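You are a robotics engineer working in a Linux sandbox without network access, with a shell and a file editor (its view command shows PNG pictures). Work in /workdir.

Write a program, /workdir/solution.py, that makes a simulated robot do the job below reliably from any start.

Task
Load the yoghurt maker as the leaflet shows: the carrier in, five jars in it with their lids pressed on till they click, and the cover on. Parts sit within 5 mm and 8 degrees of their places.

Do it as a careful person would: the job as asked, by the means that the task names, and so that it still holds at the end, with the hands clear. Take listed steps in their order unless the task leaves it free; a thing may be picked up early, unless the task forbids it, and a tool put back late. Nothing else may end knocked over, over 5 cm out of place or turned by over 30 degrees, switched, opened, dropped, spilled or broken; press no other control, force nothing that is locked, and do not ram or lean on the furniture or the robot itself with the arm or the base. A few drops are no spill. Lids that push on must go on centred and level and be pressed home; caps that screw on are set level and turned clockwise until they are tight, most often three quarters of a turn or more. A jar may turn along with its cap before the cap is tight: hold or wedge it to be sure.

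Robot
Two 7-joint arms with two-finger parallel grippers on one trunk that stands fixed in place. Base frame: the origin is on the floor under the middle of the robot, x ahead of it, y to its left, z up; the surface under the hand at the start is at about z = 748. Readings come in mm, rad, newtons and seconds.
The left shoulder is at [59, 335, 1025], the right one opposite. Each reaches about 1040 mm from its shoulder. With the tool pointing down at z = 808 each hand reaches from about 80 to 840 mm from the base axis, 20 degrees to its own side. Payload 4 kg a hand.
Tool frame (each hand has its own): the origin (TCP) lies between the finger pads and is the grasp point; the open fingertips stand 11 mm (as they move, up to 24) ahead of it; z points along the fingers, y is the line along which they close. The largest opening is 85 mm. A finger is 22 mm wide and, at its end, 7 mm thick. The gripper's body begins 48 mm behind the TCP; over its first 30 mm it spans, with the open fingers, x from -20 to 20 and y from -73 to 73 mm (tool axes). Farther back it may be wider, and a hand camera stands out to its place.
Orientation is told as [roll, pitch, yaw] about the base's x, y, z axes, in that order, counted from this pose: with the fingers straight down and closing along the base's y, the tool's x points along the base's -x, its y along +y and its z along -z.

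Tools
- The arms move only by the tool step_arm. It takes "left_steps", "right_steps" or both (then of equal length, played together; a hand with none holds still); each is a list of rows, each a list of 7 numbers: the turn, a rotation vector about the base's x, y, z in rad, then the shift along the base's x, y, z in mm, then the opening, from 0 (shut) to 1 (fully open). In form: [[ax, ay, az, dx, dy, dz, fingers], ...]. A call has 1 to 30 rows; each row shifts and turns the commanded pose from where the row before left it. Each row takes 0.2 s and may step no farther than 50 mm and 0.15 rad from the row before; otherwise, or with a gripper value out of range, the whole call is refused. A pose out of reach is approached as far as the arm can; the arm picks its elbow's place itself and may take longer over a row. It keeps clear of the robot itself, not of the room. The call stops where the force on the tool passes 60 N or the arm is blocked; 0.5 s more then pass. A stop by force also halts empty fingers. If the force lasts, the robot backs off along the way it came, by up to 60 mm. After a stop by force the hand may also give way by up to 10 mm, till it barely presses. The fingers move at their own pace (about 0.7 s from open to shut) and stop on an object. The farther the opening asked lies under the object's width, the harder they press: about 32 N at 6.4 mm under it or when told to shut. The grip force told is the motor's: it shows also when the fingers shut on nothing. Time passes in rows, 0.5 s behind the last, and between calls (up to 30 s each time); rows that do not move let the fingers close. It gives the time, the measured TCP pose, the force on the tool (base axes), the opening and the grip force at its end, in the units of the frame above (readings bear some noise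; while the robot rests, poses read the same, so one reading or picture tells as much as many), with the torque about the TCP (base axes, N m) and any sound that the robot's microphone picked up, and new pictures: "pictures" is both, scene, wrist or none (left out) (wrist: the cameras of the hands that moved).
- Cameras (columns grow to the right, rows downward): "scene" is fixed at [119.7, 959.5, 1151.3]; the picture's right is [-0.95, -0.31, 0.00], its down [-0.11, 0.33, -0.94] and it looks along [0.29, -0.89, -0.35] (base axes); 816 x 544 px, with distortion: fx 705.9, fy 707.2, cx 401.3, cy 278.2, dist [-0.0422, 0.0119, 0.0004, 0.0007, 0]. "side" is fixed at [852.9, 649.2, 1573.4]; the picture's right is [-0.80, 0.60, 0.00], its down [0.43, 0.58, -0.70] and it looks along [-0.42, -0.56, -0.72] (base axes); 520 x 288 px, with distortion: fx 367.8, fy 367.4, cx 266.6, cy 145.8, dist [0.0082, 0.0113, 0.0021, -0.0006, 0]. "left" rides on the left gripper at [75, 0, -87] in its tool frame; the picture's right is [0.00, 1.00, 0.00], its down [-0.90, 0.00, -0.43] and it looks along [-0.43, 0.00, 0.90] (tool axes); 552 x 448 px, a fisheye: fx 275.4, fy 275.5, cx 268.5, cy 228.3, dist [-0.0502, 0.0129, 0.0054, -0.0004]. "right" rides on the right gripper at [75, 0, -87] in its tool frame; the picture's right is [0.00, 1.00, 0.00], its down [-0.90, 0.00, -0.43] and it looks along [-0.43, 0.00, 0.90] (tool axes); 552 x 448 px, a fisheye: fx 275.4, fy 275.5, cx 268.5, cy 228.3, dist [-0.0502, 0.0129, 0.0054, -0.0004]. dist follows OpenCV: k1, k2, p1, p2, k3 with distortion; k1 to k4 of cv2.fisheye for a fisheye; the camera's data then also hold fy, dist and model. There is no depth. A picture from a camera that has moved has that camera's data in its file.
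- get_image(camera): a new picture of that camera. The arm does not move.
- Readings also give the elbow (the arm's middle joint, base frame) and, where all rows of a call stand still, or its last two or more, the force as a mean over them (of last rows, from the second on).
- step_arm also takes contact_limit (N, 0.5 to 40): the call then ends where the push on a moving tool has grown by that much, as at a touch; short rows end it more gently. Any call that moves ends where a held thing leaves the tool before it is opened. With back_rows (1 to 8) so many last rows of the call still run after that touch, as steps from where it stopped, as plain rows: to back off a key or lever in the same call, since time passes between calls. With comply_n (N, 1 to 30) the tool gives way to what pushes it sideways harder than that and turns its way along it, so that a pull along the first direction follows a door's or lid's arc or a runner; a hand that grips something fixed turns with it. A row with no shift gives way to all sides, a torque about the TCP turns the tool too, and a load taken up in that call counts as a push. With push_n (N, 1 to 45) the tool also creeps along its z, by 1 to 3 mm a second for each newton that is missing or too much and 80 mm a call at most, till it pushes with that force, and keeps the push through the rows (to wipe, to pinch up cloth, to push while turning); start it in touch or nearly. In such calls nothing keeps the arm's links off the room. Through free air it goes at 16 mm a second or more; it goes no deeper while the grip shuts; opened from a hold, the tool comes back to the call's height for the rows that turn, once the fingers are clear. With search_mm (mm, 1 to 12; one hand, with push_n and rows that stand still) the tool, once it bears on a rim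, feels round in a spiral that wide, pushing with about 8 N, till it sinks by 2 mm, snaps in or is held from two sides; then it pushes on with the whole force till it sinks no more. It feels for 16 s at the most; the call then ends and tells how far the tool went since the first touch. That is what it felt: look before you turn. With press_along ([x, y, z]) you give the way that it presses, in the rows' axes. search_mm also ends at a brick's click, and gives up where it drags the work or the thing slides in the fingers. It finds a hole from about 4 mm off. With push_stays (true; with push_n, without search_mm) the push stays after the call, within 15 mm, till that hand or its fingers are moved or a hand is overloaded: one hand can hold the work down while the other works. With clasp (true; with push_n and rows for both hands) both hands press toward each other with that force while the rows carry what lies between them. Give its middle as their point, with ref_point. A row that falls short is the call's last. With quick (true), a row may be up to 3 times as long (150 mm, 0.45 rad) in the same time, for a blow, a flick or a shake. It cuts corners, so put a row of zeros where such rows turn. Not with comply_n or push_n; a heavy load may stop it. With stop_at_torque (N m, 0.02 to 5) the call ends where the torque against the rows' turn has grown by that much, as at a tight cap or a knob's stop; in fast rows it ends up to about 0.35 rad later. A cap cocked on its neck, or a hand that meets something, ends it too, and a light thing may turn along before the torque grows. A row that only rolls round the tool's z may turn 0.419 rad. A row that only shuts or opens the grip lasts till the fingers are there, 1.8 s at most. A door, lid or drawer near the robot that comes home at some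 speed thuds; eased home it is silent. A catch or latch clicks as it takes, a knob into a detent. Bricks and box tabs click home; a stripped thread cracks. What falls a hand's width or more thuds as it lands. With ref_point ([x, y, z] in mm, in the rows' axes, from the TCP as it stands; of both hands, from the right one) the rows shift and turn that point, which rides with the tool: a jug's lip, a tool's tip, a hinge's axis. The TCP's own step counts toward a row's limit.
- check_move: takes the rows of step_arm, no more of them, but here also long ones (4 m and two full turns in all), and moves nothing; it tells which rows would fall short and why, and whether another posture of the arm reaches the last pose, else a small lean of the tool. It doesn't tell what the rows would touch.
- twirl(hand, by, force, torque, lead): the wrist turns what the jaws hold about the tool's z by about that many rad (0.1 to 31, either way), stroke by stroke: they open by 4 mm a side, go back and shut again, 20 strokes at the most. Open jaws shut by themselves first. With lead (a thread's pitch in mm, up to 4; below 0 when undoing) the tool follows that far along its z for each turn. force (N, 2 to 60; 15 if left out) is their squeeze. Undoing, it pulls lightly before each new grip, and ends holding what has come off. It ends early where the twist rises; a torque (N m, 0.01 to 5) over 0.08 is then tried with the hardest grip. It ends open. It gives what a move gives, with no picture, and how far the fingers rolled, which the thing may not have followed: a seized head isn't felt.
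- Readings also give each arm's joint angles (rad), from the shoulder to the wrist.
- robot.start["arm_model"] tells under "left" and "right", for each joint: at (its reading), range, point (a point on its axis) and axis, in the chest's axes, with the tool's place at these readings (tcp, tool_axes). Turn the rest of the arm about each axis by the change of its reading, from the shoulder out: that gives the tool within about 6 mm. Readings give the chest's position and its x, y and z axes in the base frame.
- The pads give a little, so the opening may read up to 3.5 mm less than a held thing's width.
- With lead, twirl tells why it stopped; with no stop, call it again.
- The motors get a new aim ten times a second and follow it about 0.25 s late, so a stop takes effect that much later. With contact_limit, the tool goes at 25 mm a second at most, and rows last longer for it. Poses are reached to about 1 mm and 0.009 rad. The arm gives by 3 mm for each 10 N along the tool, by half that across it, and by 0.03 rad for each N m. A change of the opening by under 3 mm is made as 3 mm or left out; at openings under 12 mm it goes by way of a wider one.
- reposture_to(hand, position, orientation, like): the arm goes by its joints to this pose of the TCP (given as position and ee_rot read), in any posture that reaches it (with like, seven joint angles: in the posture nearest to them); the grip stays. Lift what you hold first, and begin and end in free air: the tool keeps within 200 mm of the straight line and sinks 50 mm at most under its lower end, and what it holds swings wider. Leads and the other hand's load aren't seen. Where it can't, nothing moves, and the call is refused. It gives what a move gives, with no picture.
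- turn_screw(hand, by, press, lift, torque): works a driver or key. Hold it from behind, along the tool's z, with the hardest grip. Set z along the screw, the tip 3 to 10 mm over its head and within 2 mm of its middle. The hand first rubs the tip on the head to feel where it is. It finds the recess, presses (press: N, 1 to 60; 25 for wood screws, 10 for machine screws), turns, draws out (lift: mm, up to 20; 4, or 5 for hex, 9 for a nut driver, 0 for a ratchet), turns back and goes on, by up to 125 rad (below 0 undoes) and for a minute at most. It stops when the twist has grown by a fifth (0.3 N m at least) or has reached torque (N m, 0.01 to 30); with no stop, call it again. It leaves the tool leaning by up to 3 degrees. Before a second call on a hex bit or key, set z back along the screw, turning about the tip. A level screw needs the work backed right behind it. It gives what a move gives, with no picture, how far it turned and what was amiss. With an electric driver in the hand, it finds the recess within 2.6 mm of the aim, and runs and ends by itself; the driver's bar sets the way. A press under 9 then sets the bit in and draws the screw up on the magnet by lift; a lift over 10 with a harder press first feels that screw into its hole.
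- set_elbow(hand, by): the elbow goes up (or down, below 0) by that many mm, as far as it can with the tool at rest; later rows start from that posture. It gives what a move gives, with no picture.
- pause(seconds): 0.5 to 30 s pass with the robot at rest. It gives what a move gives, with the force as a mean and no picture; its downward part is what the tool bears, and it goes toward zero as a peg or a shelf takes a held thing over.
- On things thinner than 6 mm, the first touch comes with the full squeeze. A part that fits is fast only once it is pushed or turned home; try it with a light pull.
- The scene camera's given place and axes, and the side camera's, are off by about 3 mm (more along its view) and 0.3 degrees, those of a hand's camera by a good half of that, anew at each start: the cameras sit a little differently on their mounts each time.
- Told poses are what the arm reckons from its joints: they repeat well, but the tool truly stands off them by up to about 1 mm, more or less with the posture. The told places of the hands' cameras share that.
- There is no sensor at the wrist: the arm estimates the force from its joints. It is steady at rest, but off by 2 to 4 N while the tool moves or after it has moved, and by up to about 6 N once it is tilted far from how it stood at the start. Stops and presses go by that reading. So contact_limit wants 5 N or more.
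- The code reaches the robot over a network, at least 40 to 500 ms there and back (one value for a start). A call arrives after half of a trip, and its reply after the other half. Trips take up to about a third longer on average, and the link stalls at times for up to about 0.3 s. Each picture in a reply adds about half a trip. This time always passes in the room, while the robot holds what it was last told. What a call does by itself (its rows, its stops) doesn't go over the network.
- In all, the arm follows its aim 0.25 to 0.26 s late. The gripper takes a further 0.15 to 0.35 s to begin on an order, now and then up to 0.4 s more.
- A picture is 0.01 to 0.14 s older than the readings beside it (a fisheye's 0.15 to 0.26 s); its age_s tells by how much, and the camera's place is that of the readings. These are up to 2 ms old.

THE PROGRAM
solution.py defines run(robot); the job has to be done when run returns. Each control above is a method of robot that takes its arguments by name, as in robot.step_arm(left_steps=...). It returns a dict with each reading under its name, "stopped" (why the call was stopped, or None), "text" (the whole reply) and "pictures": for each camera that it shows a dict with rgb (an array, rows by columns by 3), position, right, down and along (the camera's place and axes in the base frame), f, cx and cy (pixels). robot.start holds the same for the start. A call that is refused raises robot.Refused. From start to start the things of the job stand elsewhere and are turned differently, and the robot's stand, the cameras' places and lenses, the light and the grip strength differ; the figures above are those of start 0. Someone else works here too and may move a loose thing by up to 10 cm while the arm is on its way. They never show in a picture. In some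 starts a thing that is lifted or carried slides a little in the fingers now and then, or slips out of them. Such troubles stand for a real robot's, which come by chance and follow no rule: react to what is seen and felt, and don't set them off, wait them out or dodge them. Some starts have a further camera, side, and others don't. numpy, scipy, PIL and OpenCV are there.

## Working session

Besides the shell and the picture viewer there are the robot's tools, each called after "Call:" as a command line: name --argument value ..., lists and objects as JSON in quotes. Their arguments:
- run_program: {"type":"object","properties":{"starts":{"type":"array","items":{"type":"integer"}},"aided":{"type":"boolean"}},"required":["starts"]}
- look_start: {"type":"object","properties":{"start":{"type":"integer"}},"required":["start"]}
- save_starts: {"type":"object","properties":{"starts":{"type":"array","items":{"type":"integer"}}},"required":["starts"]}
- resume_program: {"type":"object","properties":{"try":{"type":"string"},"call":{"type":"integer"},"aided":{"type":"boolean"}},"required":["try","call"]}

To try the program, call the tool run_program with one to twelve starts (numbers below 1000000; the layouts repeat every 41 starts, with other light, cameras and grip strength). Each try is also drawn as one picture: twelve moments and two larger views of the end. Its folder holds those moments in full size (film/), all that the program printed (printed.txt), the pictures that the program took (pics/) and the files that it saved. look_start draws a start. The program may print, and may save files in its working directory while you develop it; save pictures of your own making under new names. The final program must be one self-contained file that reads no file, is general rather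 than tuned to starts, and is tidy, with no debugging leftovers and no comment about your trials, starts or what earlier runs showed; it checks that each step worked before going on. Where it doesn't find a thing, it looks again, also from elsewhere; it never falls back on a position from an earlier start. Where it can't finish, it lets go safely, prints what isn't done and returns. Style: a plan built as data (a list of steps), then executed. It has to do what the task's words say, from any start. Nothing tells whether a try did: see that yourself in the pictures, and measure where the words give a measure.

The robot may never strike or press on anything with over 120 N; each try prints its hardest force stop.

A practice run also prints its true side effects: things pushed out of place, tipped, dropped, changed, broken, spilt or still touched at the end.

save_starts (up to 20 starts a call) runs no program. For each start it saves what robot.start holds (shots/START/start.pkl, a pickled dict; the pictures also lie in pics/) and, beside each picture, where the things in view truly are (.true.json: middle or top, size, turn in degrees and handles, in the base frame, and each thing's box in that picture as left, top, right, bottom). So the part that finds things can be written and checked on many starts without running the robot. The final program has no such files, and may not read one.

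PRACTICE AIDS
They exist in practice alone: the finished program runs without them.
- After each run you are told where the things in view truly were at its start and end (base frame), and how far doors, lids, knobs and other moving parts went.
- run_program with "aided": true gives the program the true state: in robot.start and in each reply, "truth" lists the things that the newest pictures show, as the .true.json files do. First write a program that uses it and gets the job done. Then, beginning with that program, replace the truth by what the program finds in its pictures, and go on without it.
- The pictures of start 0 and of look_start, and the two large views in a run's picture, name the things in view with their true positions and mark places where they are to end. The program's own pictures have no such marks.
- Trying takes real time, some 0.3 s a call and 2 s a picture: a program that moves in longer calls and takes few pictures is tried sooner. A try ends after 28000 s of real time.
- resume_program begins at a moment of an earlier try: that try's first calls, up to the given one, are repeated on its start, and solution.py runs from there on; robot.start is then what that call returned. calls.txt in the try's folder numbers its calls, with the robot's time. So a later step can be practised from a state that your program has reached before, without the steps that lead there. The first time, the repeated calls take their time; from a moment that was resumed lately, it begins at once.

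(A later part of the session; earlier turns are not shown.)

```bash
cd /workdir && cat dev/p2_vision.py
```

```text
# ---------------------------------------------------------------- pictures


class View:
    """A picture of a hand camera: its lens, and layers that tell how purple or pale it is."""

    def __init__(self, picture, tool, gap, mount):
        self.tool, self.gap, self.eye = tool, gap, tool.world(mount)
        self.axes = np.array([picture[k] for k in ("right", "down", "along")], float)
        self.focal = np.array([picture["f"], picture["fy"]])
        self.centre = np.array([picture["cx"], picture["cy"]]) - 0.5
        self.distortion = np.append(picture["dist"][::-1], 1.0)
        self.rgb = cv2.GaussianBlur(np.asarray(picture["rgb"], np.float32), (0, 0), 0.6)
        red, green, blue = np.moveaxis(self.rgb, -1, 0)
        purple = red + blue - 2 * green
        self.layers = {"purple": np.clip(3 * purple / (red + green + blue + 25), -0.1, 1.2),
                       "vivid": np.clip(purple / 100, 0, None),
                       "pale": (np.minimum(green, blue) - red / 2) / 90,
                       "yellow": (green - blue) / 70,
                       "light": np.log(green + 15)}
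        rows, columns = np.indices(red.shape)
        self.clear = np.uint8(np.hypot(columns - self.centre[0], rows - self.centre[1]) < 281)
        for block in finger_blocks(round(gap)):
            self.hide(tool.world(block), margin=4)

    def project(self, points):
        q = (points - self.eye) @ self.axes.T
        off = np.hypot(q[..., 0], q[..., 1]) + 1e-9
        angle = np.minimum(np.arctan2(off, q[..., 2]), 1.5)
        bent = angle * np.polyval(self.distortion, angle ** 2)
        return q[..., :2] * (bent / off)[..., None] * self.focal + self.centre

    def hide(self, points, margin):
        """Leaves out the part of the picture that these points enclose."""
        hull = cv2.convexHull(np.int32(np.round(self.project(points))))
        cv2.fillPoly(self.clear, [hull], 0)
        cv2.polylines(self.clear, [hull], True, 0, 2 * margin)

    def without(self, things):
        """This view, but for the parts of it that these things cover."""
        view = copy(self)
        view.clear = self.clear.copy()
        for thing in things:
            for radius, _, top in thing.shape.solid:
                ends = [circle(thing.at(height), thing.axis, radius, 24) for height in (0, top)]
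                view.hide(np.concatenate(ends), margin=2)
        return view

    def shows(self, points):
        return np.isfinite(self.read("pale", self.project(points)))

    def colours(self, pixels):
        return cv2.remap(self.rgb, np.float32(pixels), None, cv2.INTER_LINEAR)

    def read(self, layer, pixels):
        """The layer at these pixels; nan where they are hidden."""
        where = [pixels[..., 1], pixels[..., 0]]
        values = ndimage.map_coordinates(self.layers[layer], where, order=1)
        return np.where(ndimage.map_coordinates(self.clear, where, order=0) > 0, values, np.nan)


def circle(centre, axis, radius, count):
    angles = np.arange(count) * 2 * np.pi / count
    return centre + radius * bearing(angles) @ upright_to(axis).T


def polyline(corners, count):
    """Evenly spaced points along the lines that join the corners."""
    knots = np.append(0, np.cumsum(np.linalg.norm(np.diff(corners, axis=0), axis=1)))
    along = (np.arange(count) + 0.5) * knots[-1] / count
    return np.stack([np.interp(along, knots, column) for column in np.transpose(corners)], -1)


def silhouette(thing, radius, low, high, eye, count):
    """Points in order round the outline of a cylinder on the thing's axis, as seen from the eye."""
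    height = (eye - thing.foot) @ thing.axis
    out = eye - thing.at(height)
    near_end, far_end = (high, low) if height > (low + high) / 2 else (low, high)
    if np.linalg.norm(out) < 1.02 * radius:
        return circle(thing.at(near_end), thing.axis, radius, count)
    toward = unit(out)
    side = np.cross(thing.axis, toward)
    graze = np.arccos(radius / np.linalg.norm(out))
    back = graze if low < height < high else 2 * np.pi - graze
    angles = np.array([-graze, graze, graze, -graze if low < height < high else back, -graze])
    heights = np.array([far_end, far_end, near_end, near_end, far_end], float)
    lengths = [2 * graze * radius, high - low, abs(angles[3] - graze) * radius, high - low]
    knots = np.append(0, np.cumsum(lengths))
    along = (np.arange(count) + 0.5) * knots[-1] / count
    angle = np.where(along > knots[3], -graze, np.interp(along, knots, angles))[:, None]
    return (thing.foot + np.interp(along, knots, heights)[:, None] * thing.axis
            + radius * (np.cos(angle) * toward + np.sin(angle) * side))


def bore(centre, axis, eye, count=40):
    """Points round the opening that a hole of the carrier shows to the eye."""
    rim = circle(centre, axis, HOLE_RADIUS, count)
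    wall_shows = np.sum((eye - rim) * (rim - centre), -1) < 0
    return rim + np.where(wall_shows, 0, SHAPES["carrier"].outline[2])[:, None] * axis


def contours(thing, eye):
    """What a thing shows of itself, as (points, layer, sense).

    The sense is 1 where the layer is high inside the contour, -1 outside it and 0 on it.
    """
    if thing.kind == "board":
        corners = np.array([(1, 1), (-1, 1), (-1, -1), (1, -1), (1, 1)]) * BOARD_SIZE / 2
        rim = polyline(np.column_stack([corners, np.zeros(5)]), 160)
        return [(thing.foot + rim @ turn(thing.yaw * UP).T, "yellow", 1)]
    outline = silhouette(thing, *thing.shape.outline, eye, 120 if thing.wide else 64)
    found = [(outline, thing.shape.colour, 1)]
    if thing.kind == "carrier":
        level = upright_to(thing.axis)
        found += [(bore(thing.foot + level @ (hole - thing.foot), thing.axis, eye), "purple", -1)
                  for hole in thing.holes()]
    if thing.kind == "cover":
        found.append((circle(thing.at(COVER_RIM[1]), thing.axis, COVER_RIM[0], 120), "purple", 0))
    return found


TAPS = np.arange(-6, 7) / 2
STEP = -TAPS * np.exp(-TAPS ** 2 / 3)
STEP /= STEP[:6].sum()
RIDGE = np.exp(-TAPS ** 2 / 2) - np.exp(-TAPS ** 2 / 2).mean()
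RIDGE /= RIDGE.clip(0).sum()


def edges(view, layer, points, sense, reach):
    """Looks across a contour for its edge, so many pixels to either side.

    Gives for each point its outward normal, the edge's offset and strength (0 to 1), and the
    length of contour that the point stands for (0 where it is hidden).
    """
    pixels = view.project(points)
    tangent = (np.roll(pixels, -1, 0) - np.roll(pixels, 1, 0)) / 2
    normals = unit(tangent[:, ::-1] * [1, -1])
    normals *= np.sign(np.sum(normals * (pixels - pixels.mean(0))))
    steps = np.arange(-2 * reach - 9, 2 * reach + 10) / 2
    probes = pixels[:, None] + steps[:, None] * normals[:, None]
    response = ndimage.correlate1d(view.read(layer, probes), sense * STEP if sense else 2 * RIDGE, axis=1)
    length = np.linalg.norm(tangent, axis=1) * np.isfinite(response[:, len(steps) // 2])
    response = np.nan_to_num(response).clip(0)
    sharpness = response
    if sense:       # the layer tells which edge is meant, the plain colours where exactly it lies
        response = ndimage.maximum_filter1d(response, 5, axis=1)
        sharpness = np.linalg.norm(ndimage.correlate1d(view.colours(probes), STEP, axis=1), axis=-1)
    before, here, after = sharpness[:, 7:-9], sharpness[:, 8:-8], sharpness[:, 9:-7]
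    response, steps = response[:, 8:-8], steps[8:-8]
    merit = ((here >= before) & (here >= after)) * np.sqrt(here) * response.clip(0, 0.5)
    best = np.arange(len(points)), np.argmax(merit * np.exp(-0.5 * (steps / reach) ** 2), 1)
    between = (before - after)[best] / (2 * np.minimum((before - 2 * here + after)[best], -1e-6))
    strength = np.clip((response[best] - 0.04) / 0.2, 0, 1) * (merit[best] > 0)
    return normals, steps[best[1]] + 0.5 * between.clip(-0.5, 0.5), strength, length


# How far each of x, y, z and the turns about them may be off before a fit; 0 holds it fixed.
SHIFTING = (30, 30, 0, 0, 0, 0)
SLIDING = (30, 30, 0, 0, 0, 0.3)
LEVEL = (30, 30, 5, 0, 0, 0.3)
ROLLING = (30, 30, 1, 0, 0, 0.5)
SINKING = (1, 1, 5, 0, 0, 0)
LOOSE = (30, 30, 30, 0.5, 0.5, 0.5)


def fit(thing, views, freedom, reaches=(8, 5, 3, 2, 2), shows=contours):
    """The thing, moved so that its contours lie on the edges in these views."""
    freedom, moved = np.array(freedom, float), np.zeros(6)
    for reach in (*reaches, 2):
        rows, offsets, weights, lengths = [], [], [], []
        for view in views:
            for points, layer, sense in shows(thing, view.eye):
                normals, offset, strength, length = edges(view, layer, points, sense, reach)
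                swing = np.cross(np.eye(3)[:, None], points - thing.middle) / 100
                nudges = np.concatenate([np.eye(3)[:, None] + 0 * points, swing])
                slopes = np.sum((view.project(points + nudges) - view.project(points)) * normals, -1)
                rows.append(slopes.T * [1, 1, 1, 100, 100, 100])
                offsets.append(offset)
                weights.append(strength * length)
                lengths.append(length)
        if not rows:
            return replace(thing, support=0.0)
        rows, offsets, weights = np.concatenate(rows) * freedom, np.concatenate(offsets), np.concatenate(weights)
        step = np.zeros(6)
        for scale in (reach, reach / 2, reach / 3, reach / 3):
            trust = 0.2 * weights / (1 + ((offsets - rows @ step) / scale) ** 2) ** 2
            step = np.linalg.solve(rows.T * trust @ rows + np.eye(6), rows.T * trust @ offsets - moved)
        support = weights @ np.exp(-0.5 * (offsets - rows @ step) ** 2) / (np.concatenate(lengths).sum() + 15)
        moved += step
        shift, spin = np.split(step * freedom, 2)
        axis = turn(spin) @ thing.axis
        foot = thing.middle + shift + turn(spin) @ (thing.foot - thing.middle)
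        thing = replace(thing, foot=foot, axis=axis, yaw=thing.yaw + spin[2], support=support)
    return thing


def best_of(things):
    return max(things, key=lambda thing: thing.support)


def facing(thing, views):
    """The views that look down on the thing and have its middle clear, the steepest first."""
    def steepness(view):
        return unit(view.eye - thing.middle)[2]

    clear = [view for view in views if view.shows(thing.middle[None])[0] and steepness(view) > 0.61]
    return sorted(clear, key=steepness, reverse=True)


# ---------------------------------------------------------------- finding things

SEEN, SEEN_AGAIN = 0.45, 0.25   # the support from which a thing counts as found, or as still there
CELL = 3.0
AREA = np.stack(np.meshgrid(np.arange(210, 920, CELL), np.arange(-720, 820, CELL), indexing="ij"), -1)


def plan_view(views, layer, z):
    """The layer as a map of the level z over AREA, averaged over the views; nan where unseen."""
    points = np.dstack([AREA, np.full(AREA.shape[:2], z)])
    total, count = np.zeros(AREA.shape[:2]), np.zeros(AREA.shape[:2])
    for view in views:
        values = view.read(layer, view.project(points))
        weight = np.clip(unit(view.eye - points)[..., 2] - 0.55, 0, 1) * np.isfinite(values)
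        total += np.nan_to_num(values) * weight
        count += weight
    return np.where(count > 0.02, total / (count + 1e-9), np.nan)


def local_mean(image, kernel):
    """For each cell of a map, the mean over the kernel laid round it."""
    kernel = np.float32(kernel)
    seen = cv2.filter2D(np.float32(np.isfinite(image)), -1, kernel)
    return cv2.filter2D(np.float32(np.nan_to_num(image)), -1, kernel) / np.maximum(seen, 0.6 * kernel.sum())


def ring_mean(image, inner, outer):
    size = int(outer / CELL) + 1
    radius = np.hypot(*np.mgrid[-size:size + 1, -size:size + 1]) * CELL
    return local_mean(image, (radius >= inner) & (radius <= outer))


def find_board(views):
    """The board, which is yellower than the table round it."""
    image = np.nan_to_num(plan_view(views, "yellow", BOARD))
    image /= np.percentile(image, 94)
    size = np.int32(BOARD_SIZE / CELL)
    score = ndimage.uniform_filter(np.clip(image - 0.6, 0, 0.3), size, mode="constant") ** 2
    for axis, way in ((0, 1), (0, -1), (1, 1), (1, -1)):
        inner, outer = np.roll(image, -4 * way, axis), np.roll(image, 4 * way, axis)
        edge = np.clip(inner - outer - 0.04, 0, 0.15) * (inner > 0.55)
        edge = ndimage.uniform_filter(edge, (5, size[1]) if axis == 0 else (size[0], 5))
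        score *= np.roll(edge, way * size[axis] // 2, axis) + 0.005
    middle = at_height(AREA.reshape(-1, 2)[score.argmax()], BOARD)
    guesses = [Thing("board", middle, yaw=yaw) for yaw in (-0.03, 0.03)]
    return best_of(fit(guess, views, (10, 10, 0, 0, 0, 0.05)) for guess in guesses)


def likely_places(kind, views, most, lift=0):
    """Places where the views look like a thing of this kind, so far above the board; the best first."""
    shape = Thing(kind, (BOARD + lift) * UP).shape
    radius, low, high = shape.outline
    level = BOARD + lift + {"base": 54, "jar": 22}.get(kind, (low + high) / 2)
    image = plan_view(views, shape.colour, level)
    body = (radius - 12, radius - 2) if kind == "base" else (0, 0.85 * radius)
    score = ring_mean(image, *body) - ring_mean(image, radius + 4, radius + 14)
    if kind == "cover" and not lift:
        image = plan_view(views, "purple", BOARD + COVER_RIM[1])
        rim = ring_mean(image, COVER_RIM[0] - 4, COVER_RIM[0] + 4) - ring_mean(image, 85, 97)
        score = np.minimum(score, 8 * rim)
    peaks = (score == ndimage.maximum_filter(score, int(max(radius, 30) / CELL))) & (score > 0.12)
    return [at_height(p, BOARD + lift) for p in AREA[peaks][np.argsort(-score[peaks])[:most]]]


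def hole_yaw(carrier, views):
    """The direction of one of the carrier's holes, from the rhythm of purple round its ring."""
    angles = np.linspace(0, 2 * np.pi, 120, endpoint=False)
    ring = circle(carrier.at(2), carrier.axis, HOLE_RING, len(angles))
    values = np.array([v.read("purple", v.project(ring)) for v in views]).reshape(-1, len(angles))
    return float(np.angle(np.nansum((0.4 - values) * np.exp(5j * angles))) / 5)


def label_yaw(base, views):
    """The direction of the purple label on the base's wall; None unless both its ends show."""
    outward = bearing(np.radians(np.arange(360)))
    wall = base.foot + 108 * outward[:, None] + np.arange(16, 44, 3)[:, None] * UP
    total, count = np.zeros(360), np.zeros(360)
    for view in views:
        values = view.read("purple", view.project(wall)).max(1).clip(0, 0.6)
        squarely = np.sum(unit(view.eye - wall[:, 0]) * outward, -1)
        weight = np.clip(squarely - 0.12, 0, 1) ** 2 * np.isfinite(values)
        total += np.nan_to_num(values) * weight
        count += weight
    profile = np.where(count > 0, total / (count + 1e-12), np.nan)
    rise = np.mean([np.roll(profile, -i) - np.roll(profile, i) for i in range(1, 5)], 0)
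    ends = np.nan_to_num([np.roll(rise, LABEL_HALF), -np.roll(rise, -LABEL_HALF)])
    best = ends.prod(0).clip(0) * (ends[0] > 0)
    return wrap(radians(best.argmax())) if ends[:, best.argmax()].min() > 0.18 else None


def mouth_first(jar, views):
    """The lying jar, with its axis toward the end at which the glass neck pales the wood."""
    across = unit(np.cross(UP, jar.axis))

    def paleness(toward):
        spots = np.array([jar.middle + a * toward + b * across
                          for a in (30, 33, 36) for b in (-12, -6, 0, 6, 12)])
        pale = [v.read("pale", v.project(spots)) for v in views if (v.eye - spots[0]) @ toward > -40]
        pale = np.ravel(pale)[np.isfinite(np.ravel(pale))]
        return np.median(pale) if len(pale) else np.nan

    if not paleness(jar.axis) < paleness(-jar.axis):
        return jar
    return replace(jar, foot=2 * jar.middle - jar.foot, axis=-jar.axis)


def settled(thing, views, board):
    """The fitted jar or lid, brought to rest on the board or the table where it is near that."""
    margin = inside(board, thing.middle)
    levels = [level for level, may_be in ((BOARD, margin > -8), (TABLE, margin < 8)) if may_be]
    rests = []
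    if thing.tilt < radians(20):
        rests += [Thing(thing.kind, at_height(thing.middle, level)) for level in levels]
    if thing.tilt > radians(8 if on_edge(thing, board) else 20):
        rests += [replace(thing, foot=thing.foot + (level - thing.bottom) * UP)
                  for level in (levels if thing.lying else levels[-1:])]
    near = [rest for rest in rests if abs(rest.middle[2] - thing.middle[2]) < 12]
    return best_of([fit(rest, views, SHIFTING, (3, 2)) for rest in near] or [thing])


def identify(kind, place, views, board):
    """The best fit of a thing of this kind near the place, however it stands or lies."""
    guess = Thing(kind, place)
    views = facing(guess, views)[:2 if kind == "base" else None]
    if kind == "carrier":
        guess.yaw = hole_yaw(guess, views)
    if guess.wide:
        found = fit(guess, views, SLIDING)
        return fit(found, views, LOOSE, (5, 3, 2)) if on_edge(found, board) else found
    level = fit(guess, views, (30, 30, 3, 0, 0, 0), (8, 5))
    starts = [level]
    if on_edge(level, board):
        nudges = bearing(board.yaw + np.arange(4) * np.pi / 2)
        downhill = nudges[np.argmin(inside(board, level.middle + nudges))]
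        for tilt in np.radians([0, 14, 22]):
            foot = at_height(level.middle, TABLE + level.radius * np.sin(tilt))
            propped = Thing(kind, foot, np.cos(tilt) * UP + np.sin(tilt) * downhill)
            propped.foot += at_height(level.middle - propped.middle, 0)
            starts.append(fit(propped, views, SHIFTING, (5, 3)))
    found = best_of(fit(start, views, LOOSE, (4, 3, 2)) for start in starts)
    if kind == "jar":
        middle = at_height(found.middle, (BOARD if inside(board, found.middle) > 0 else TABLE) + 27)
        lying = [fit(Thing(kind, middle - 30 * axis, axis), views, ROLLING, (6, 4, 3, 2))
                 for axis in bearing(np.radians([0, 45, 90, 135]))]
        found = best_of([found] + lying)
    if found.lying:
        slid = [replace(found, foot=found.foot + by * found.axis) for by in (-12, -6, 0, 6, 12)]
        found = best_of(fit(start, views, ROLLING, (4, 3, 2)) for start in slid)
    return settled(mouth_first(found, views) if found.lying else found, views, board)


def find(kind, count, views, board, others):
    """Up to so many things of this kind that rest on the board or table, apart from the others."""
    candidates = [identify(kind, p, views, board) for p in likely_places(kind, views, 2 * count + 2)]
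    found = []
    for thing in sorted(candidates, key=lambda t: -t.support):
        crowded = any(apart(thing.middle, o.middle) < o.radius + 15 for o in others + found)
        resting = TABLE - 3 < thing.bottom < BOARD + 3 and behind(board, thing.middle) < 30
        if thing.support > SEEN and resting and not crowded:
            found.append(thing)
    return found[:count]


def leanings(step, most):
    """Unit vectors that spread evenly from the vertical to so many degrees off it."""
    return [np.cos(tilt) * UP + np.sin(tilt) * bearing(angle)
            for tilt in np.radians(np.arange(0, most + 1, step))
            for angle in np.linspace(0, 2 * np.pi, round(360 * np.sin(tilt) / step) or 1, endpoint=False)]


def tumbled(thing, views):
    """The best fit of the thing near its place, whatever it rests on and however it leans."""
    views, guesses = facing(thing, views), []
    for axis in leanings(*((12, 36) if thing.wide else (30, 90 if thing.kind == "jar" else 60))):
        guess = Thing(thing.kind, thing.foot, axis)
        guess.foot = guess.foot + thing.middle - guess.middle
        guess.yaw = hole_yaw(guess, views) if thing.kind == "carrier" else 0.0
        guesses.append(fit(guess, views[:4], LOOSE, (12, 8, 5)))
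    guesses.sort(key=lambda guess: -guess.support)
    found = best_of(fit(guess, views, LOOSE, (5, 3, 2)) for guess in guesses[:3])
    return mouth_first(found, views) if found.lying else found


def find_fallen(kind, views, board, others):
    """A list with a thing of this kind that rests on or against the others, where one shows."""
    _, low, high = SHAPES[kind].outline
    solid = [other for other in others if other.kind != "carrier"]

    def has_room(thing, needed):
        return (clearance(thing.middle[None], solid) > needed and thing.bottom > TABLE - 4
                and inside(board, thing.middle) > -40 and thing.middle[2] < 900)

    guesses = [Thing(kind, place) for lift in (15, 50, 90) for place in likely_places(kind, views, 12, lift)]
    fits = [tumbled(guess, views) for guess in guesses if has_room(guess, -5)]
    fits = [thing for thing in fits if thing.support > SEEN and has_room(thing, (high - low) / 2 - 5)]
    return [best_of(fits)] if fits else []


def camera_mount(pictures, tool):
    """Where a hand's camera truly sits in the tool's frame, from how it sees the open pads."""
    blend = dict(pictures[-1], rgb=np.mean([p["rgb"] for p in pictures], 0))
    view = View(blend, tool, OPEN, CAMERA)
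    view.clear[:] = 1
    half, tip = OPEN / 2, fingertip(OPEN)
    face = polyline([(11, half, tip), (-11, half, tip), (-11, half, tip - 30),
                     (11, half + 1.3, tip - 30), (11, half + 1.3, tip)], 64)

    def pads(marker, _eye):
        return [(marker.foot + face * [1, side, 1] @ tool.axes.T, "light", -1) for side in (1, -1)]

    seen = fit(Thing("lid", tool.place), [view], (5, 5, 5, 0, 0, 0), (6, 4, 3, 2, 2), pads)
    return CAMERA - tool.local(seen.foot) if seen.support > 0.4 else tool.local(blend["position"])
```

```bash
cd /workdir && cat dev/p3_motion.py
```

```text
# ---------------------------------------------------------------- the arms

class Surprise(Exception):
    """Something is not as a step expects it."""


TRAVEL, CARRY = 876.0, 885.0    # hand and load stay above these heights between places
WRIST = np.array([0.0, 0.0, -309.5])
REACH = (300, 700)              # least and greatest distance of the wrist from the shoulder
REST_PLACE, REST_HEADING = (400, 560, 1040), 0.58                 # of the left hand
REST_JOINTS = [-0.58, 0.3, 0.0, 1.6, 0.0, 1.1, 0.0]
TOLD_AXES = np.diag([-1.0, 1.0, -1.0])                            # at a told orientation of zero
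STILL = np.zeros(6)


def rows_between(start, end, pace):
    """Turns and shifts that lead from one pose to the other; the camera never swings round behind."""
    headings = heading_of(start.axes), heading_of(end.axes)
    first, last = (turn(-heading * UP) @ pose.axes for heading, pose in zip(headings, (start, end)))
    tip, swing = Rotation.from_matrix(last @ first.T).as_rotvec(), headings[1] - headings[0]
    shift = end.place - start.place
    count = int(max(np.linalg.norm(shift) / pace, (abs(swing) + np.linalg.norm(tip)) / 0.14)) + 1
    axes = Rotation.from_matrix([turn((headings[0] + share * swing) * UP) @ turn(share * tip) @ first
                                 for share in np.linspace(0, 1, count + 1)])
    return [np.append(spin, shift / count) for spin in (axes[1:] * axes[:-1].inv()).as_rotvec()]


class Arm:
    """One arm with its hand, its camera and the thing that it holds."""

    def __init__(self, robot, hand):
        self.robot, self.hand, self.side = robot, hand, 1 if hand == "left" else -1
        chest = Pose(np.array(robot.start["chest position"]), np.transpose(robot.start["chest axes"]))
        self.shoulder = chest.world(robot.start["arm_model"][hand]["point"][1])
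        self.mount, self.opening, self.altitude = CAMERA, OPEN, TRAVEL
        self.pose = self.gap = self.load = self.open_view = None
        self.heard, self.resting = "", False
        self.note(robot.start)

    def note(self, reply):
        """Takes over the readings of a reply."""
        axes = Rotation.from_euler("xyz", reply[self.hand + "_ee_rot"]).as_matrix() @ TOLD_AXES
        pose = Pose(np.array(reply[self.hand + "_position"]), axes)
        if self.load:
            self.load = carried(self.load, self.pose, pose)
        self.pose, self.gap = pose, reply[self.hand + "_finger_gap"]
        self.heard += str(reply.get("heard", ""))
        if self.load and self.gap < self.load.shape.width - 8:
            self.load = None
            raise Surprise("it slipped out of the fingers")

    def step(self, moves, **options):
        """Plays these turns and shifts; tells whether they ran to their end."""
        self.resting = False
        for first in range(0, len(moves), 30):
            rows = [[*map(float, move), self.opening / OPEN] for move in moves[first:first + 30]]
            reply = self.robot.step_arm(**{self.hand + "_steps": rows}, **options)
            self.note(reply)
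            if reply["stopped"]:
                return False
        return True

    def set_gap(self, opening):
        if opening != self.opening:
            self.opening = opening
            self.step([STILL])

    def move(self, pose):
        """Goes straight to the pose, through free air."""
        for _ in range(3):
            if not self.step(rows_between(self.pose, pose, 30 if self.load else 45) + [STILL]):
                raise Surprise("the arm was stopped on its way")
            askew = Rotation.from_matrix(self.pose.axes @ pose.axes.T).magnitude()
            if np.linalg.norm(self.pose.place - pose.place) < 2.5 and askew < 0.02:
                return
        raise Surprise("the arm does not get there")

    def feel(self, shift, force, pace):
        """Goes slowly by this shift or till it touches something; gives the way that is left."""
        target = self.pose.shifted(shift)
        for _ in range(4):
            before = self.pose.place
            free = self.step(rows_between(self.pose, target, pace), contact_limit=force)
            if free or np.linalg.norm(self.pose.place - before) < 2:
                break
        return np.linalg.norm(target.place - self.pose.place)

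    def aloft(self, pose):
        """The pose, raised as far as hand and load need to pass over everything."""
        lift = self.altitude - pose.world(hand_points(round(self.gap)))[:, 2].min()
        if self.load:
            lift = max(lift, CARRY - carried(self.load, self.pose, pose).bottom)
        return pose.shifted(max(lift, 0) * UP)

    def rise(self):
        if self.aloft(self.pose).place[2] > self.pose.place[2] + 4:
            self.move(self.aloft(self.pose))

    def travel(self, pose):
        """Goes over the things to the pose, or to above it where it is low."""
        self.rise()
        self.move(self.aloft(pose))

    def rest(self):
        """Takes the hand out of the other's way, and the arm into its usual posture."""
        if self.resting:
            return
        home = Pose(np.multiply(REST_PLACE, [1.0, self.side, 1.0]), attitude(self.side * REST_HEADING, 0))
        told = Rotation.from_matrix(home.axes @ TOLD_AXES).as_euler("xyz")
        self.rise()
        if self.pose.place[2] < home.place[2] - 50:
            halfway = at_height((self.pose.place + home.place) / 2, home.place[2])
            self.step(rows_between(self.pose, Pose(halfway, self.pose.axes), 45))
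        for _ in range(2):
            try:
                self.note(self.robot.reposture_to(hand=self.hand, position=home.place.tolist(),
                                                  orientation=told.tolist(), like=REST_JOINTS))
                break
            except self.robot.Refused:
                self.step(rows_between(self.pose, home, 45))
        self.resting = np.linalg.norm(self.pose.place - home.place) < 30

    def ease(self, pose):
        """How comfortably the arm reaches the pose: above 0 where it does."""
        wrist = pose.world(WRIST) - self.shoulder
        stretch, twist = np.linalg.norm(wrist), abs(heading_of(pose.axes) - azimuth(wrist))
        from_trunk = pose.place[0] - max(220, 120 - self.side * pose.place[1])
        return min(stretch - REACH[0], REACH[1] - stretch, from_trunk, 50 * (2.2 - twist)) / 3

    def picture(self):
        return self.robot.get_image(camera=self.hand)["pictures"][self.hand]

    def look(self):
        return View(self.picture(), self.pose, self.gap, self.mount)

    def pose_with_eye(self, eye, axes):
        return Pose(eye - axes @ self.mount, axes)

    def look_down(self, point, axes):
        """A view from right above the point, with open fingers."""
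        self.rise()
        self.set_gap(OPEN)
        self.travel(self.pose_with_eye(point, axes))
        return self.look()

    def scan(self, poses):
        """Views from these poses, which also tell how the camera sits on the hand."""
        self.set_gap(OPEN)
        shots = []
        for pose in poses:
            self.travel(pose)
            shots.append((self.picture(), self.pose))
        self.mount = camera_mount([picture for picture, _ in shots], self.pose)
        self.open_view = View(*shots[-1], OPEN, self.mount)
        return [View(picture, pose, OPEN, self.mount) for picture, pose in shots]

    def would_see(self, pose, points):
        """Which of these points the camera would see from the pose, past the open fingers."""
        return self.open_view.shows(self.open_view.tool.world(pose.local(points)))

    def slide(self):
        """How far the camera shows the load to have slid down between the fingers."""
        view = self.look()
        lower = [replace(self.load, foot=self.load.foot - by * UP) for by in (0, 7, 14, 21)]
        seen = best_of(fit(thing, [view], SINKING, (4, 3, 2)) for thing in lower)
        return self.load.foot[2] - seen.foot[2]
```

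```bash
cd /workdir && cat dev/p4_task.py
```

```text
# ---------------------------------------------------------------- choosing grips

LEANS = np.radians([10, 18, 26, 32, 38])
RAISING_LEANS = np.radians([62, 70])     # to stand a lying jar up
TURNING_LEANS = np.radians([90, -90])    # to lay it down another way round
HEADINGS = np.radians(np.arange(0, 360, 12))
AMPLE = 14.0                    # room beyond this counts for nothing
TAKE_SLACK, GIVE_SLACK = 16, 9  # how much wider than the thing the fingers open


@dataclass
class Transfer:
    """How an arm takes a thing, and how it gives it up."""
    arm: Arm
    thing: Thing
    goal: Thing
    lean: float
    take: float
    give: float
    merit: float

    def taking(self):
        return grip_pose(self.thing, self.take, self.lean)

    def giving(self):
        return grip_pose(self.goal, self.give, self.lean)


def room(points, things, board):
    """How much room these points of a hand have; below 0 where they hit something."""
    floor = np.where(inside(board, points) > -4, BOARD, TABLE)
    if np.min(points[:, 2] - floor) < 1:
        return -1.0
    leaflet = np.min((points[:, 2] - TABLE) / 2 - behind(board, points))
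    return min(clearance(points, things), leaflet + 5, AMPLE)


def best_transfer(arms, leans, thing, takes, goal, gives):
    """The best of the transfers that two tables of merit, by arm, lean and heading, allow."""
    takes, gives = takes[..., :, None], gives[..., None, :]
    merit = np.minimum(takes, gives)
    if thing.kind == "carrier":
        holes_match = np.abs(wrap(HEADINGS[:, None] - HEADINGS, HOLE_PITCH)) < 0.01
        merit = np.where(holes_match, merit, -np.inf)
    liking = merit + 10 * (merit > 1) + 0.1 * (takes + gives) - 5 * np.abs(leans - LEANS[1])[:, None, None]
    arm, lean, take, give = best = np.unravel_index(liking.argmax(), liking.shape)
    return Transfer(arms[arm], thing, goal, leans[lean], HEADINGS[take], HEADINGS[give], merit[best])


# ---------------------------------------------------------------- the job

COUNT = {"carrier": 1, "cover": 1, "jar": 5, "lid": 5}
RESTS_ON = {"carrier": "base", "jar": "carrier", "lid": "jar", "cover": "base"}
STATIONS = [[(380, 450), (380, 130), (600, 130), (600, 450)],       # of the left hand, in two rounds
            [(680, 290), (490, 290), (300, 600), (520, 620), (490, 0)]]
SIDES = np.radians([180, 135, 90, 45, 20, -20, -45, -90, -135, 0])  # of the base, to look at
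NUDGES = [np.zeros(3), *(2.5 * bearing(np.radians([0, 180, 60, 240, 120, 300])))]


class Job:
    """What is known of the things on the table, and the skills that load them."""

    def __init__(self, robot):
        self.arms = [Arm(robot, hand) for hand in HANDS]
        self.board = None
        self.loose = []         # things that are still to be loaded
        self.parts = {}         # the base and what is in it, by kind and number
        self.order = None       # the carrier's holes, the farthest first
        self.oriented = False   # whether the base's label was seen where the base now stands
        self.taken = None       # the latest transfer
        self.bias = 1.0         # weighs the merits of grips, so that a new attempt takes another

    @property
    def base(self):
        return self.parts["base", 0]

    def things(self):
        return self.loose + list(self.parts.values())

    def small_things(self):
        return [thing for thing in self.things() if not thing.wide]

    def use(self, arm):
        for other in self.arms:
            if other is not arm:
                other.rest()
        return arm

    def rest(self):
        self.use(None)

    def in_machine(self, thing):
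        return apart(thing.middle, self.base.foot) < self.base.radius

    def awkward(self, thing):
        """Whether it is tilted, or stands so near the board's edge that it may be."""
        return thing.tilt > 0.01 or on_edge(thing, self.board)

    def under(self, kind, number):
        return self.parts[RESTS_ON[kind], number if kind == "lid" else 0]

    def goal(self, kind, number):
        """Where this thing belongs, going by what it is to rest on."""
        under = self.under(kind, number)
        place = under.holes()[self.order[number]] if kind == "jar" else under.foot
        return Thing(kind, at_height(place, self.base.foot[2] + SEAT[kind]), yaw=self.base.yaw)

    # ------------------------------------------------------------ looking

    def survey(self, thorough=False):
        """Finds the base and the loose things; looks from further places where some are missing."""
        self.rest()
        views = []
        for stations in STATIONS:
            for arm in self.arms:
                poses = [Pose(np.array([x, arm.side * y, 1040.0]), attitude(0, radians(8)))
                         for x, y in stations]
                views += self.use(arm).scan([pose for pose in poses if arm.ease(pose) > 0])
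            if self.take_stock(views) and not thorough:
                break
        if not self.parts:
            raise Surprise("the base is not in sight")
        if not self.oriented:
            self.orient()

    def take_stock(self, views):
        """Notes what these views show; tells whether that is all there should be."""
        self.board = find_board(views)
        self.loose = [thing for thing in self.loose if self.in_machine(thing) and thing.misses < 2]
        for base in find("base", 1, views, self.board, []):
            shift = base.foot - self.parts.setdefault(("base", 0), base).foot
            if np.linalg.norm(shift) > 6:
                self.oriented = False
                for thing in self.things():
                    thing.foot = thing.foot + shift
        if not self.parts:
            return False
        views = [view.without(self.small_things()) for view in views]
        for kind, count in COUNT.items():
            missing = count - sum(thing.kind == kind for thing in self.things())
            if missing:
                self.loose += find(kind, missing, views, self.board, self.things())
        return len(self.things()) == 1 + sum(COUNT.values())

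    def view_of(self, points, normals, eyes):
        """A list with the best view of this surface from one of the places; empty if there is none."""
        options = []
        for eye, arm, heading, lean in product(eyes, self.arms, HEADINGS[::2], np.radians([0, 15, 30, 45])):
            pose = arm.aloft(arm.pose_with_eye(eye, attitude(heading, lean)))
            if arm.ease(pose) > 2 and room(pose.world(hand_points(OPEN)), [], self.board) >= AMPLE:
                squarely = np.sum(unit(pose.world(arm.mount) - points) * normals, -1).clip(0, 0.5)
                shown = 2 * np.mean(squarely * arm.would_see(pose, points))
                options.append((shown + min(arm.ease(pose), 30) / 400 - arm.resting / 10, arm, pose))
        if not options:
            return []
        _, arm, pose = max(options, key=lambda option: option[0])
        try:
            self.use(arm).set_gap(OPEN)
            arm.travel(pose)
        except Surprise:
            arm.rest()
            return []
        return [arm.look()]

    def orient(self):
        """Looks at the base's wall from one side after another, till its label shows."""
        base, views, yaw = self.base, [], None
        jars = [thing for thing in self.loose if thing.kind == "jar"]
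        for side in SIDES:
            outward = bearing(side + np.radians(np.arange(-40, 41, 8)))
            eyes = [base.at(200) + radius * bearing(side + aside)
                    for radius, aside in product((170, 215, 260), np.radians([0, 25, -25, 50, -50]))]
            wall = base.at(30) + base.radius * outward
            views += [view.without(jars) for view in self.view_of(wall, outward, eyes)]
            yaw = label_yaw(base, views)
            if yaw is not None:
                break
        if yaw is None:
            raise Surprise("the base's label is not in sight")
        foot, by = base.foot, wrap(yaw - base.yaw)
        for thing in filter(self.in_machine, self.things()):
            thing.foot, thing.yaw = foot + turn(by * UP) @ (thing.foot - foot), thing.yaw + by
        if len(self.parts) == 1:
            self.order = np.argsort([-hole[0] for hole in base.holes()])
        self.oriented = True

    def confirm(self, thing, view, within):
        """Puts the thing where the view shows it, which has to be near to where it was thought to be."""
        top = thing.at(thing.shape.outline[2])[2]
        nearer = [other for other in self.small_things() if other is not thing and other.top > top + 1]
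        seen = fit(thing, [view.without(nearer)], LEVEL if thing.wide else SHIFTING)
        if seen.support < SEEN_AGAIN or np.linalg.norm(seen.foot - thing.foot) > within:
            thing.misses += 1
            raise Surprise(f"the {thing.kind} is not where it was")
        thing.foot = at_height(seen.foot, thing.foot[2])
        if thing.kind == "carrier":
            thing.yaw = seen.yaw
        return seen

    def examine(self, thing):
        """Learns from close views how a jar or lid stands or lies."""
        eyes = at_height(thing.middle, 990) + 110 * bearing(np.radians([90, 0, -90, 180]))
        around = circle(thing.middle, UP, 45, 12)
        views = [view for eye in eyes for view in self.view_of(around, UP, [eye])]
        seen = identify(thing.kind, at_height(thing.middle, BOARD), views, self.board)
        if seen.support < SEEN:
            raise Surprise(f"the {thing.kind} is not where it was")
        thing.foot, thing.axis, thing.yaw = seen.foot, seen.axis, azimuth(seen.axis)

    # ------------------------------------------------------------ planning

    def holds(self, thing, leans, gone=None):
        """The merit of holding the thing where it is, by arm, lean and heading; below 0 it won't do."""
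        near = [t for t in self.things() if t is not gone and 10 < apart(t.middle, thing.middle) < 400]
        hand = np.concatenate([hand_points(round(thing.shape.width + slack)) for slack in (0, TAKE_SLACK)])
        table = np.full((len(self.arms), len(leans), len(HEADINGS)), -np.inf)
        for (i, lean), (j, heading) in product(enumerate(leans), enumerate(HEADINGS)):
            pose = grip_pose(thing, heading, lean)
            high = pose.shifted((CARRY - thing.bottom) * UP)
            above = Pose(at_height(thing.foot - pose.axes @ CAMERA, TRAVEL + 15), pose.axes)
            ease = np.array([min(map(arm.ease, (pose, high, above))) for arm in self.arms])
            if ease.max() > 0:
                table[:, i, j] = np.minimum(ease, room(pose.world(hand), near, self.board)) + ease / 50
        return table * self.bias

    def spots(self, thing):
        """Free places on the board for the thing, the nearest first."""
        grid = np.array(list(product(range(-120, 121, 40), range(-360, 361, 60), [0])))
        others = [other for other in self.things() if other is not thing]
        free = [place for place in self.board.foot + grid @ turn(self.board.yaw * UP).T
                if inside(self.board, place) > thing.radius
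                and all(apart(place, other.middle) > thing.radius + other.radius + 20 for other in others)]
        return [Thing(thing.kind, place) for place in sorted(free, key=lambda p: apart(p, thing.middle))]

    def choose(self, goal):
        """The best way to bring a loose thing to the goal; it may first have to stand elsewhere."""
        gives = self.holds(goal, LEANS)
        for _ in range(4):
            waiting = [thing for thing in self.loose if thing.kind == goal.kind]
            waiting = [thing for thing in waiting if self.in_machine(thing)] or waiting
            if not waiting:
                raise Surprise(f"no {goal.kind} is in sight")
            transfers = [best_transfer(self.arms, LEANS, thing, self.holds(thing, LEANS), goal, gives)
                         for thing in waiting if not self.awkward(thing)]
            if any(transfer.merit > 2 for transfer in transfers):
                return max(transfers, key=lambda transfer: transfer.merit)
            waiting.sort(key=lambda thing: thing.tilt)
            if not any(self.make_way(thing, goal, gives) for thing in waiting):
                break
        raise Surprise(f"there is no way to hold the {goal.kind}")

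    def make_way(self, thing, goal, gives):
        """Moves the thing to a free place from which it can go on to its goal; tells whether it could."""
        def to_goal(spot):
            return best_transfer(self.arms, LEANS, spot, self.holds(spot, LEANS, thing), goal, gives).merit

        def to_stand(spot):
            return self.holds(spot, RAISING_LEANS, thing).max()

        if self.awkward(thing) and not thing.wide:
            self.examine(thing)
        spots = self.spots(thing)
        if not thing.lying:
            return self.shift(thing, LEANS, spots, to_goal)
        laid = [Thing("jar", spot.at(thing.radius) - 30 * bearing(yaw), bearing(yaw), yaw)
                for spot in spots for yaw in (-1.0, 1.0)]
        return (self.shift(thing, RAISING_LEANS, spots, to_goal)
                or self.shift(thing, TURNING_LEANS, laid, to_stand))

    def shift(self, thing, leans, spots, onward):
        """Moves the thing to one of the spots with a good merit for going on; tells whether it could."""
        takes, options = self.holds(thing, leans), []
        for spot in spots if takes.max() > 0.5 else []:
            transfer = best_transfer(self.arms, leans, thing, takes, spot, self.holds(spot, leans, thing))
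            options.append((min(transfer.merit, onward(spot)), transfer))
            if options[-1][0] > min(takes.max(), 9) - len(options) / 4 and options[-1][0] > 0.5:
                break
        merit, transfer = max(options, key=lambda option: option[0], default=(0, None))
        if merit > 0.5:
            self.rest()
            self.take(transfer)
            self.set_down(transfer.arm, transfer.giving(), transfer.goal)
        return merit > 0.5

    # ------------------------------------------------------------ handling

    def take(self, transfer):
        """Grips the thing and lifts it."""
        arm, thing, width = self.use(transfer.arm), transfer.thing, transfer.thing.shape.width
        across = transfer.taking().axes[:, 1]
        way = unit(UP - across[2] * across)
        way *= (TRAVEL - thing.bottom - thing.shape.tips + 4) / way[2]
        arm.set_gap(OPEN)
        arm.travel(transfer.taking().shifted(way))
        self.confirm(thing, arm.look(), 15)
        arm.set_gap(width + TAKE_SLACK)
        arm.move(transfer.taking().shifted(way))
        if arm.feel(transfer.taking().place - arm.pose.place, 10, 5) > 3:
            raise Surprise(f"something is in the way of the {thing.kind}")
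        self.confirm(thing, arm.look(), 7)
        arm.move(transfer.taking())
        arm.set_gap(0)
        if abs(arm.gap - width) > 4:
            arm.set_gap(min(max(arm.gap, width) + TAKE_SLACK, OPEN))
            raise Surprise(f"the fingers did not get the {thing.kind}")
        self.loose.remove(thing)
        self.taken = transfer
        centring = (arm.pose.place - transfer.taking().place) @ across
        arm.load = replace(thing, foot=thing.foot + centring * across)
        arm.rise()

    def let_go(self, arm):
        load, arm.load = arm.load, None
        for other in self.arms:
            other.altitude = max(other.altitude, load.top + 18)
        arm.set_gap(load.shape.width + GIVE_SLACK)
        arm.rise()

    def set_down(self, arm, pose, spot):
        """Puts the held thing on a free place."""
        arm.travel(pose)
        arm.feel(spot.foot - arm.load.foot + 20 * UP, 10, 5)
        arm.feel(spot.foot - arm.load.foot - 8 * UP, 7, 2)
        self.loose.append(replace(spot, foot=at_height(arm.load.foot, spot.foot[2]), yaw=arm.load.yaw))
        self.let_go(arm)

    def seat(self, transfer):
        """Lowers the held thing into its place, feeling round for it where it sits on a rim."""
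        arm, goal = transfer.arm, transfer.goal
        arm.travel(transfer.giving())
        for nudge in NUDGES:
            arm.feel(goal.foot + nudge + (RIM[goal.kind] + 16) * UP - arm.load.foot, 10, 5)
            arm.move(arm.pose.shifted(at_height(goal.foot + nudge - arm.load.foot, 0)))
            arm.feel((goal.foot[2] - 7 - arm.load.foot[2]) * UP, 7, 2)
            short = arm.load.foot[2] - goal.foot[2]
            if short < -4:
                raise Surprise(f"nothing bears the {goal.kind}")
            if short < RIM[goal.kind] / 2 or short - arm.slide() < RIM[goal.kind] / 2:
                self.let_go(arm)
                return
            arm.move(arm.pose.shifted(8 * UP))
        raise Surprise(f"the {goal.kind} does not go into its place")

    def press(self, arm, lid, axes):
        """Presses the lid with shut fingers; tells whether it clicked."""
        edge = np.array([-11, 0, fingertip(0)])
        top = at_height(lid.foot, lid.top)
        arm.set_gap(0)
        arm.travel(Pose(top - axes @ edge, axes))
        arm.feel(top - 5 * UP - arm.pose.world(edge), 7, 2)
        inward = unit(at_height(arm.shoulder - top, 0))
        for force in (24, 30, 38):
            if "snap" not in arm.heard:
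                arm.step([STILL] * 5, push_n=force, press_along=unit(inward / 4 - UP).tolist())
        arm.rise()
        return "snap" in arm.heard

    def load(self, kind, number):
        """Brings one thing to its place and checks that it sits there."""
        transfer = self.choose(self.goal(kind, number))
        arm, axes = transfer.arm, transfer.giving().axes
        self.rest()
        self.confirm(self.under(kind, number), arm.look_down(transfer.goal.foot, axes), 10)
        transfer.goal = goal = self.goal(kind, number)
        self.take(transfer)
        arm.heard = ""
        self.seat(transfer)
        placed = replace(goal)
        view = arm.look_down(goal.foot, axes)
        if kind == "lid" and not covers(placed, view):
            raise Surprise("the lid is not on its jar")
        self.loose.append(placed)
        if kind == "lid":
            if not self.press(arm, placed, axes):
                raise Surprise("the lid does not click")
        else:
            seen = self.confirm(placed, view, 12)
            if np.linalg.norm(seen.foot - goal.foot) > 4 or abs(placed.yaw - goal.yaw) > radians(3):
                raise Surprise(f"the {kind} sits askew")
        self.loose.remove(placed)
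        self.parts[kind, number] = placed

    def free_hands(self):
        """Puts what a hand holds back where it came from, and takes the hands away."""
        if self.taken and self.taken.arm.load:
            self.set_down(self.taken.arm, self.taken.taking(), self.taken.thing)
        self.rest()

    def recover(self, failures):
        """Gets ready for a new attempt at a step."""
        self.free_hands()
        self.survey(thorough=failures > 2)
        if failures > 1:
            self.bias = np.random.default_rng(failures).uniform(0.5, 1, (len(self.arms), 1, len(HEADINGS)))


# ---------------------------------------------------------------- the plan

PLAN = [
    ("find the things", Job.survey, ()),
    ("carrier in", Job.load, ("carrier", 0)),
    *[(f"jar {number + 1} in", Job.load, ("jar", number)) for number in range(5)],
    *[(f"lid {number + 1} pressed on", Job.load, ("lid", number)) for number in range(5)],
    ("cover on", Job.load, ("cover", 0)),
    ("hands clear", Job.free_hands, ()),
]
ATTEMPTS = 6


def perform(robot, job, name, action, arguments):
    """Attempts a step till it works; tells whether it did."""
    job.bias = 1.0
    for failures in range(ATTEMPTS):
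        try:
            if failures:
                job.recover(failures)
            action(job, *arguments)
            return True
        except (Surprise, robot.Refused) as why:
            print(f"{name}: {why}")
    return False


def run(robot):
    job = Job(robot)
    for index, step in enumerate(PLAN):
        if not perform(robot, job, *step):
            with suppress(Surprise, robot.Refused):
                job.free_hands()
            print("Not done:", "; ".join(name for name, *_ in PLAN[index:]))
            return
```

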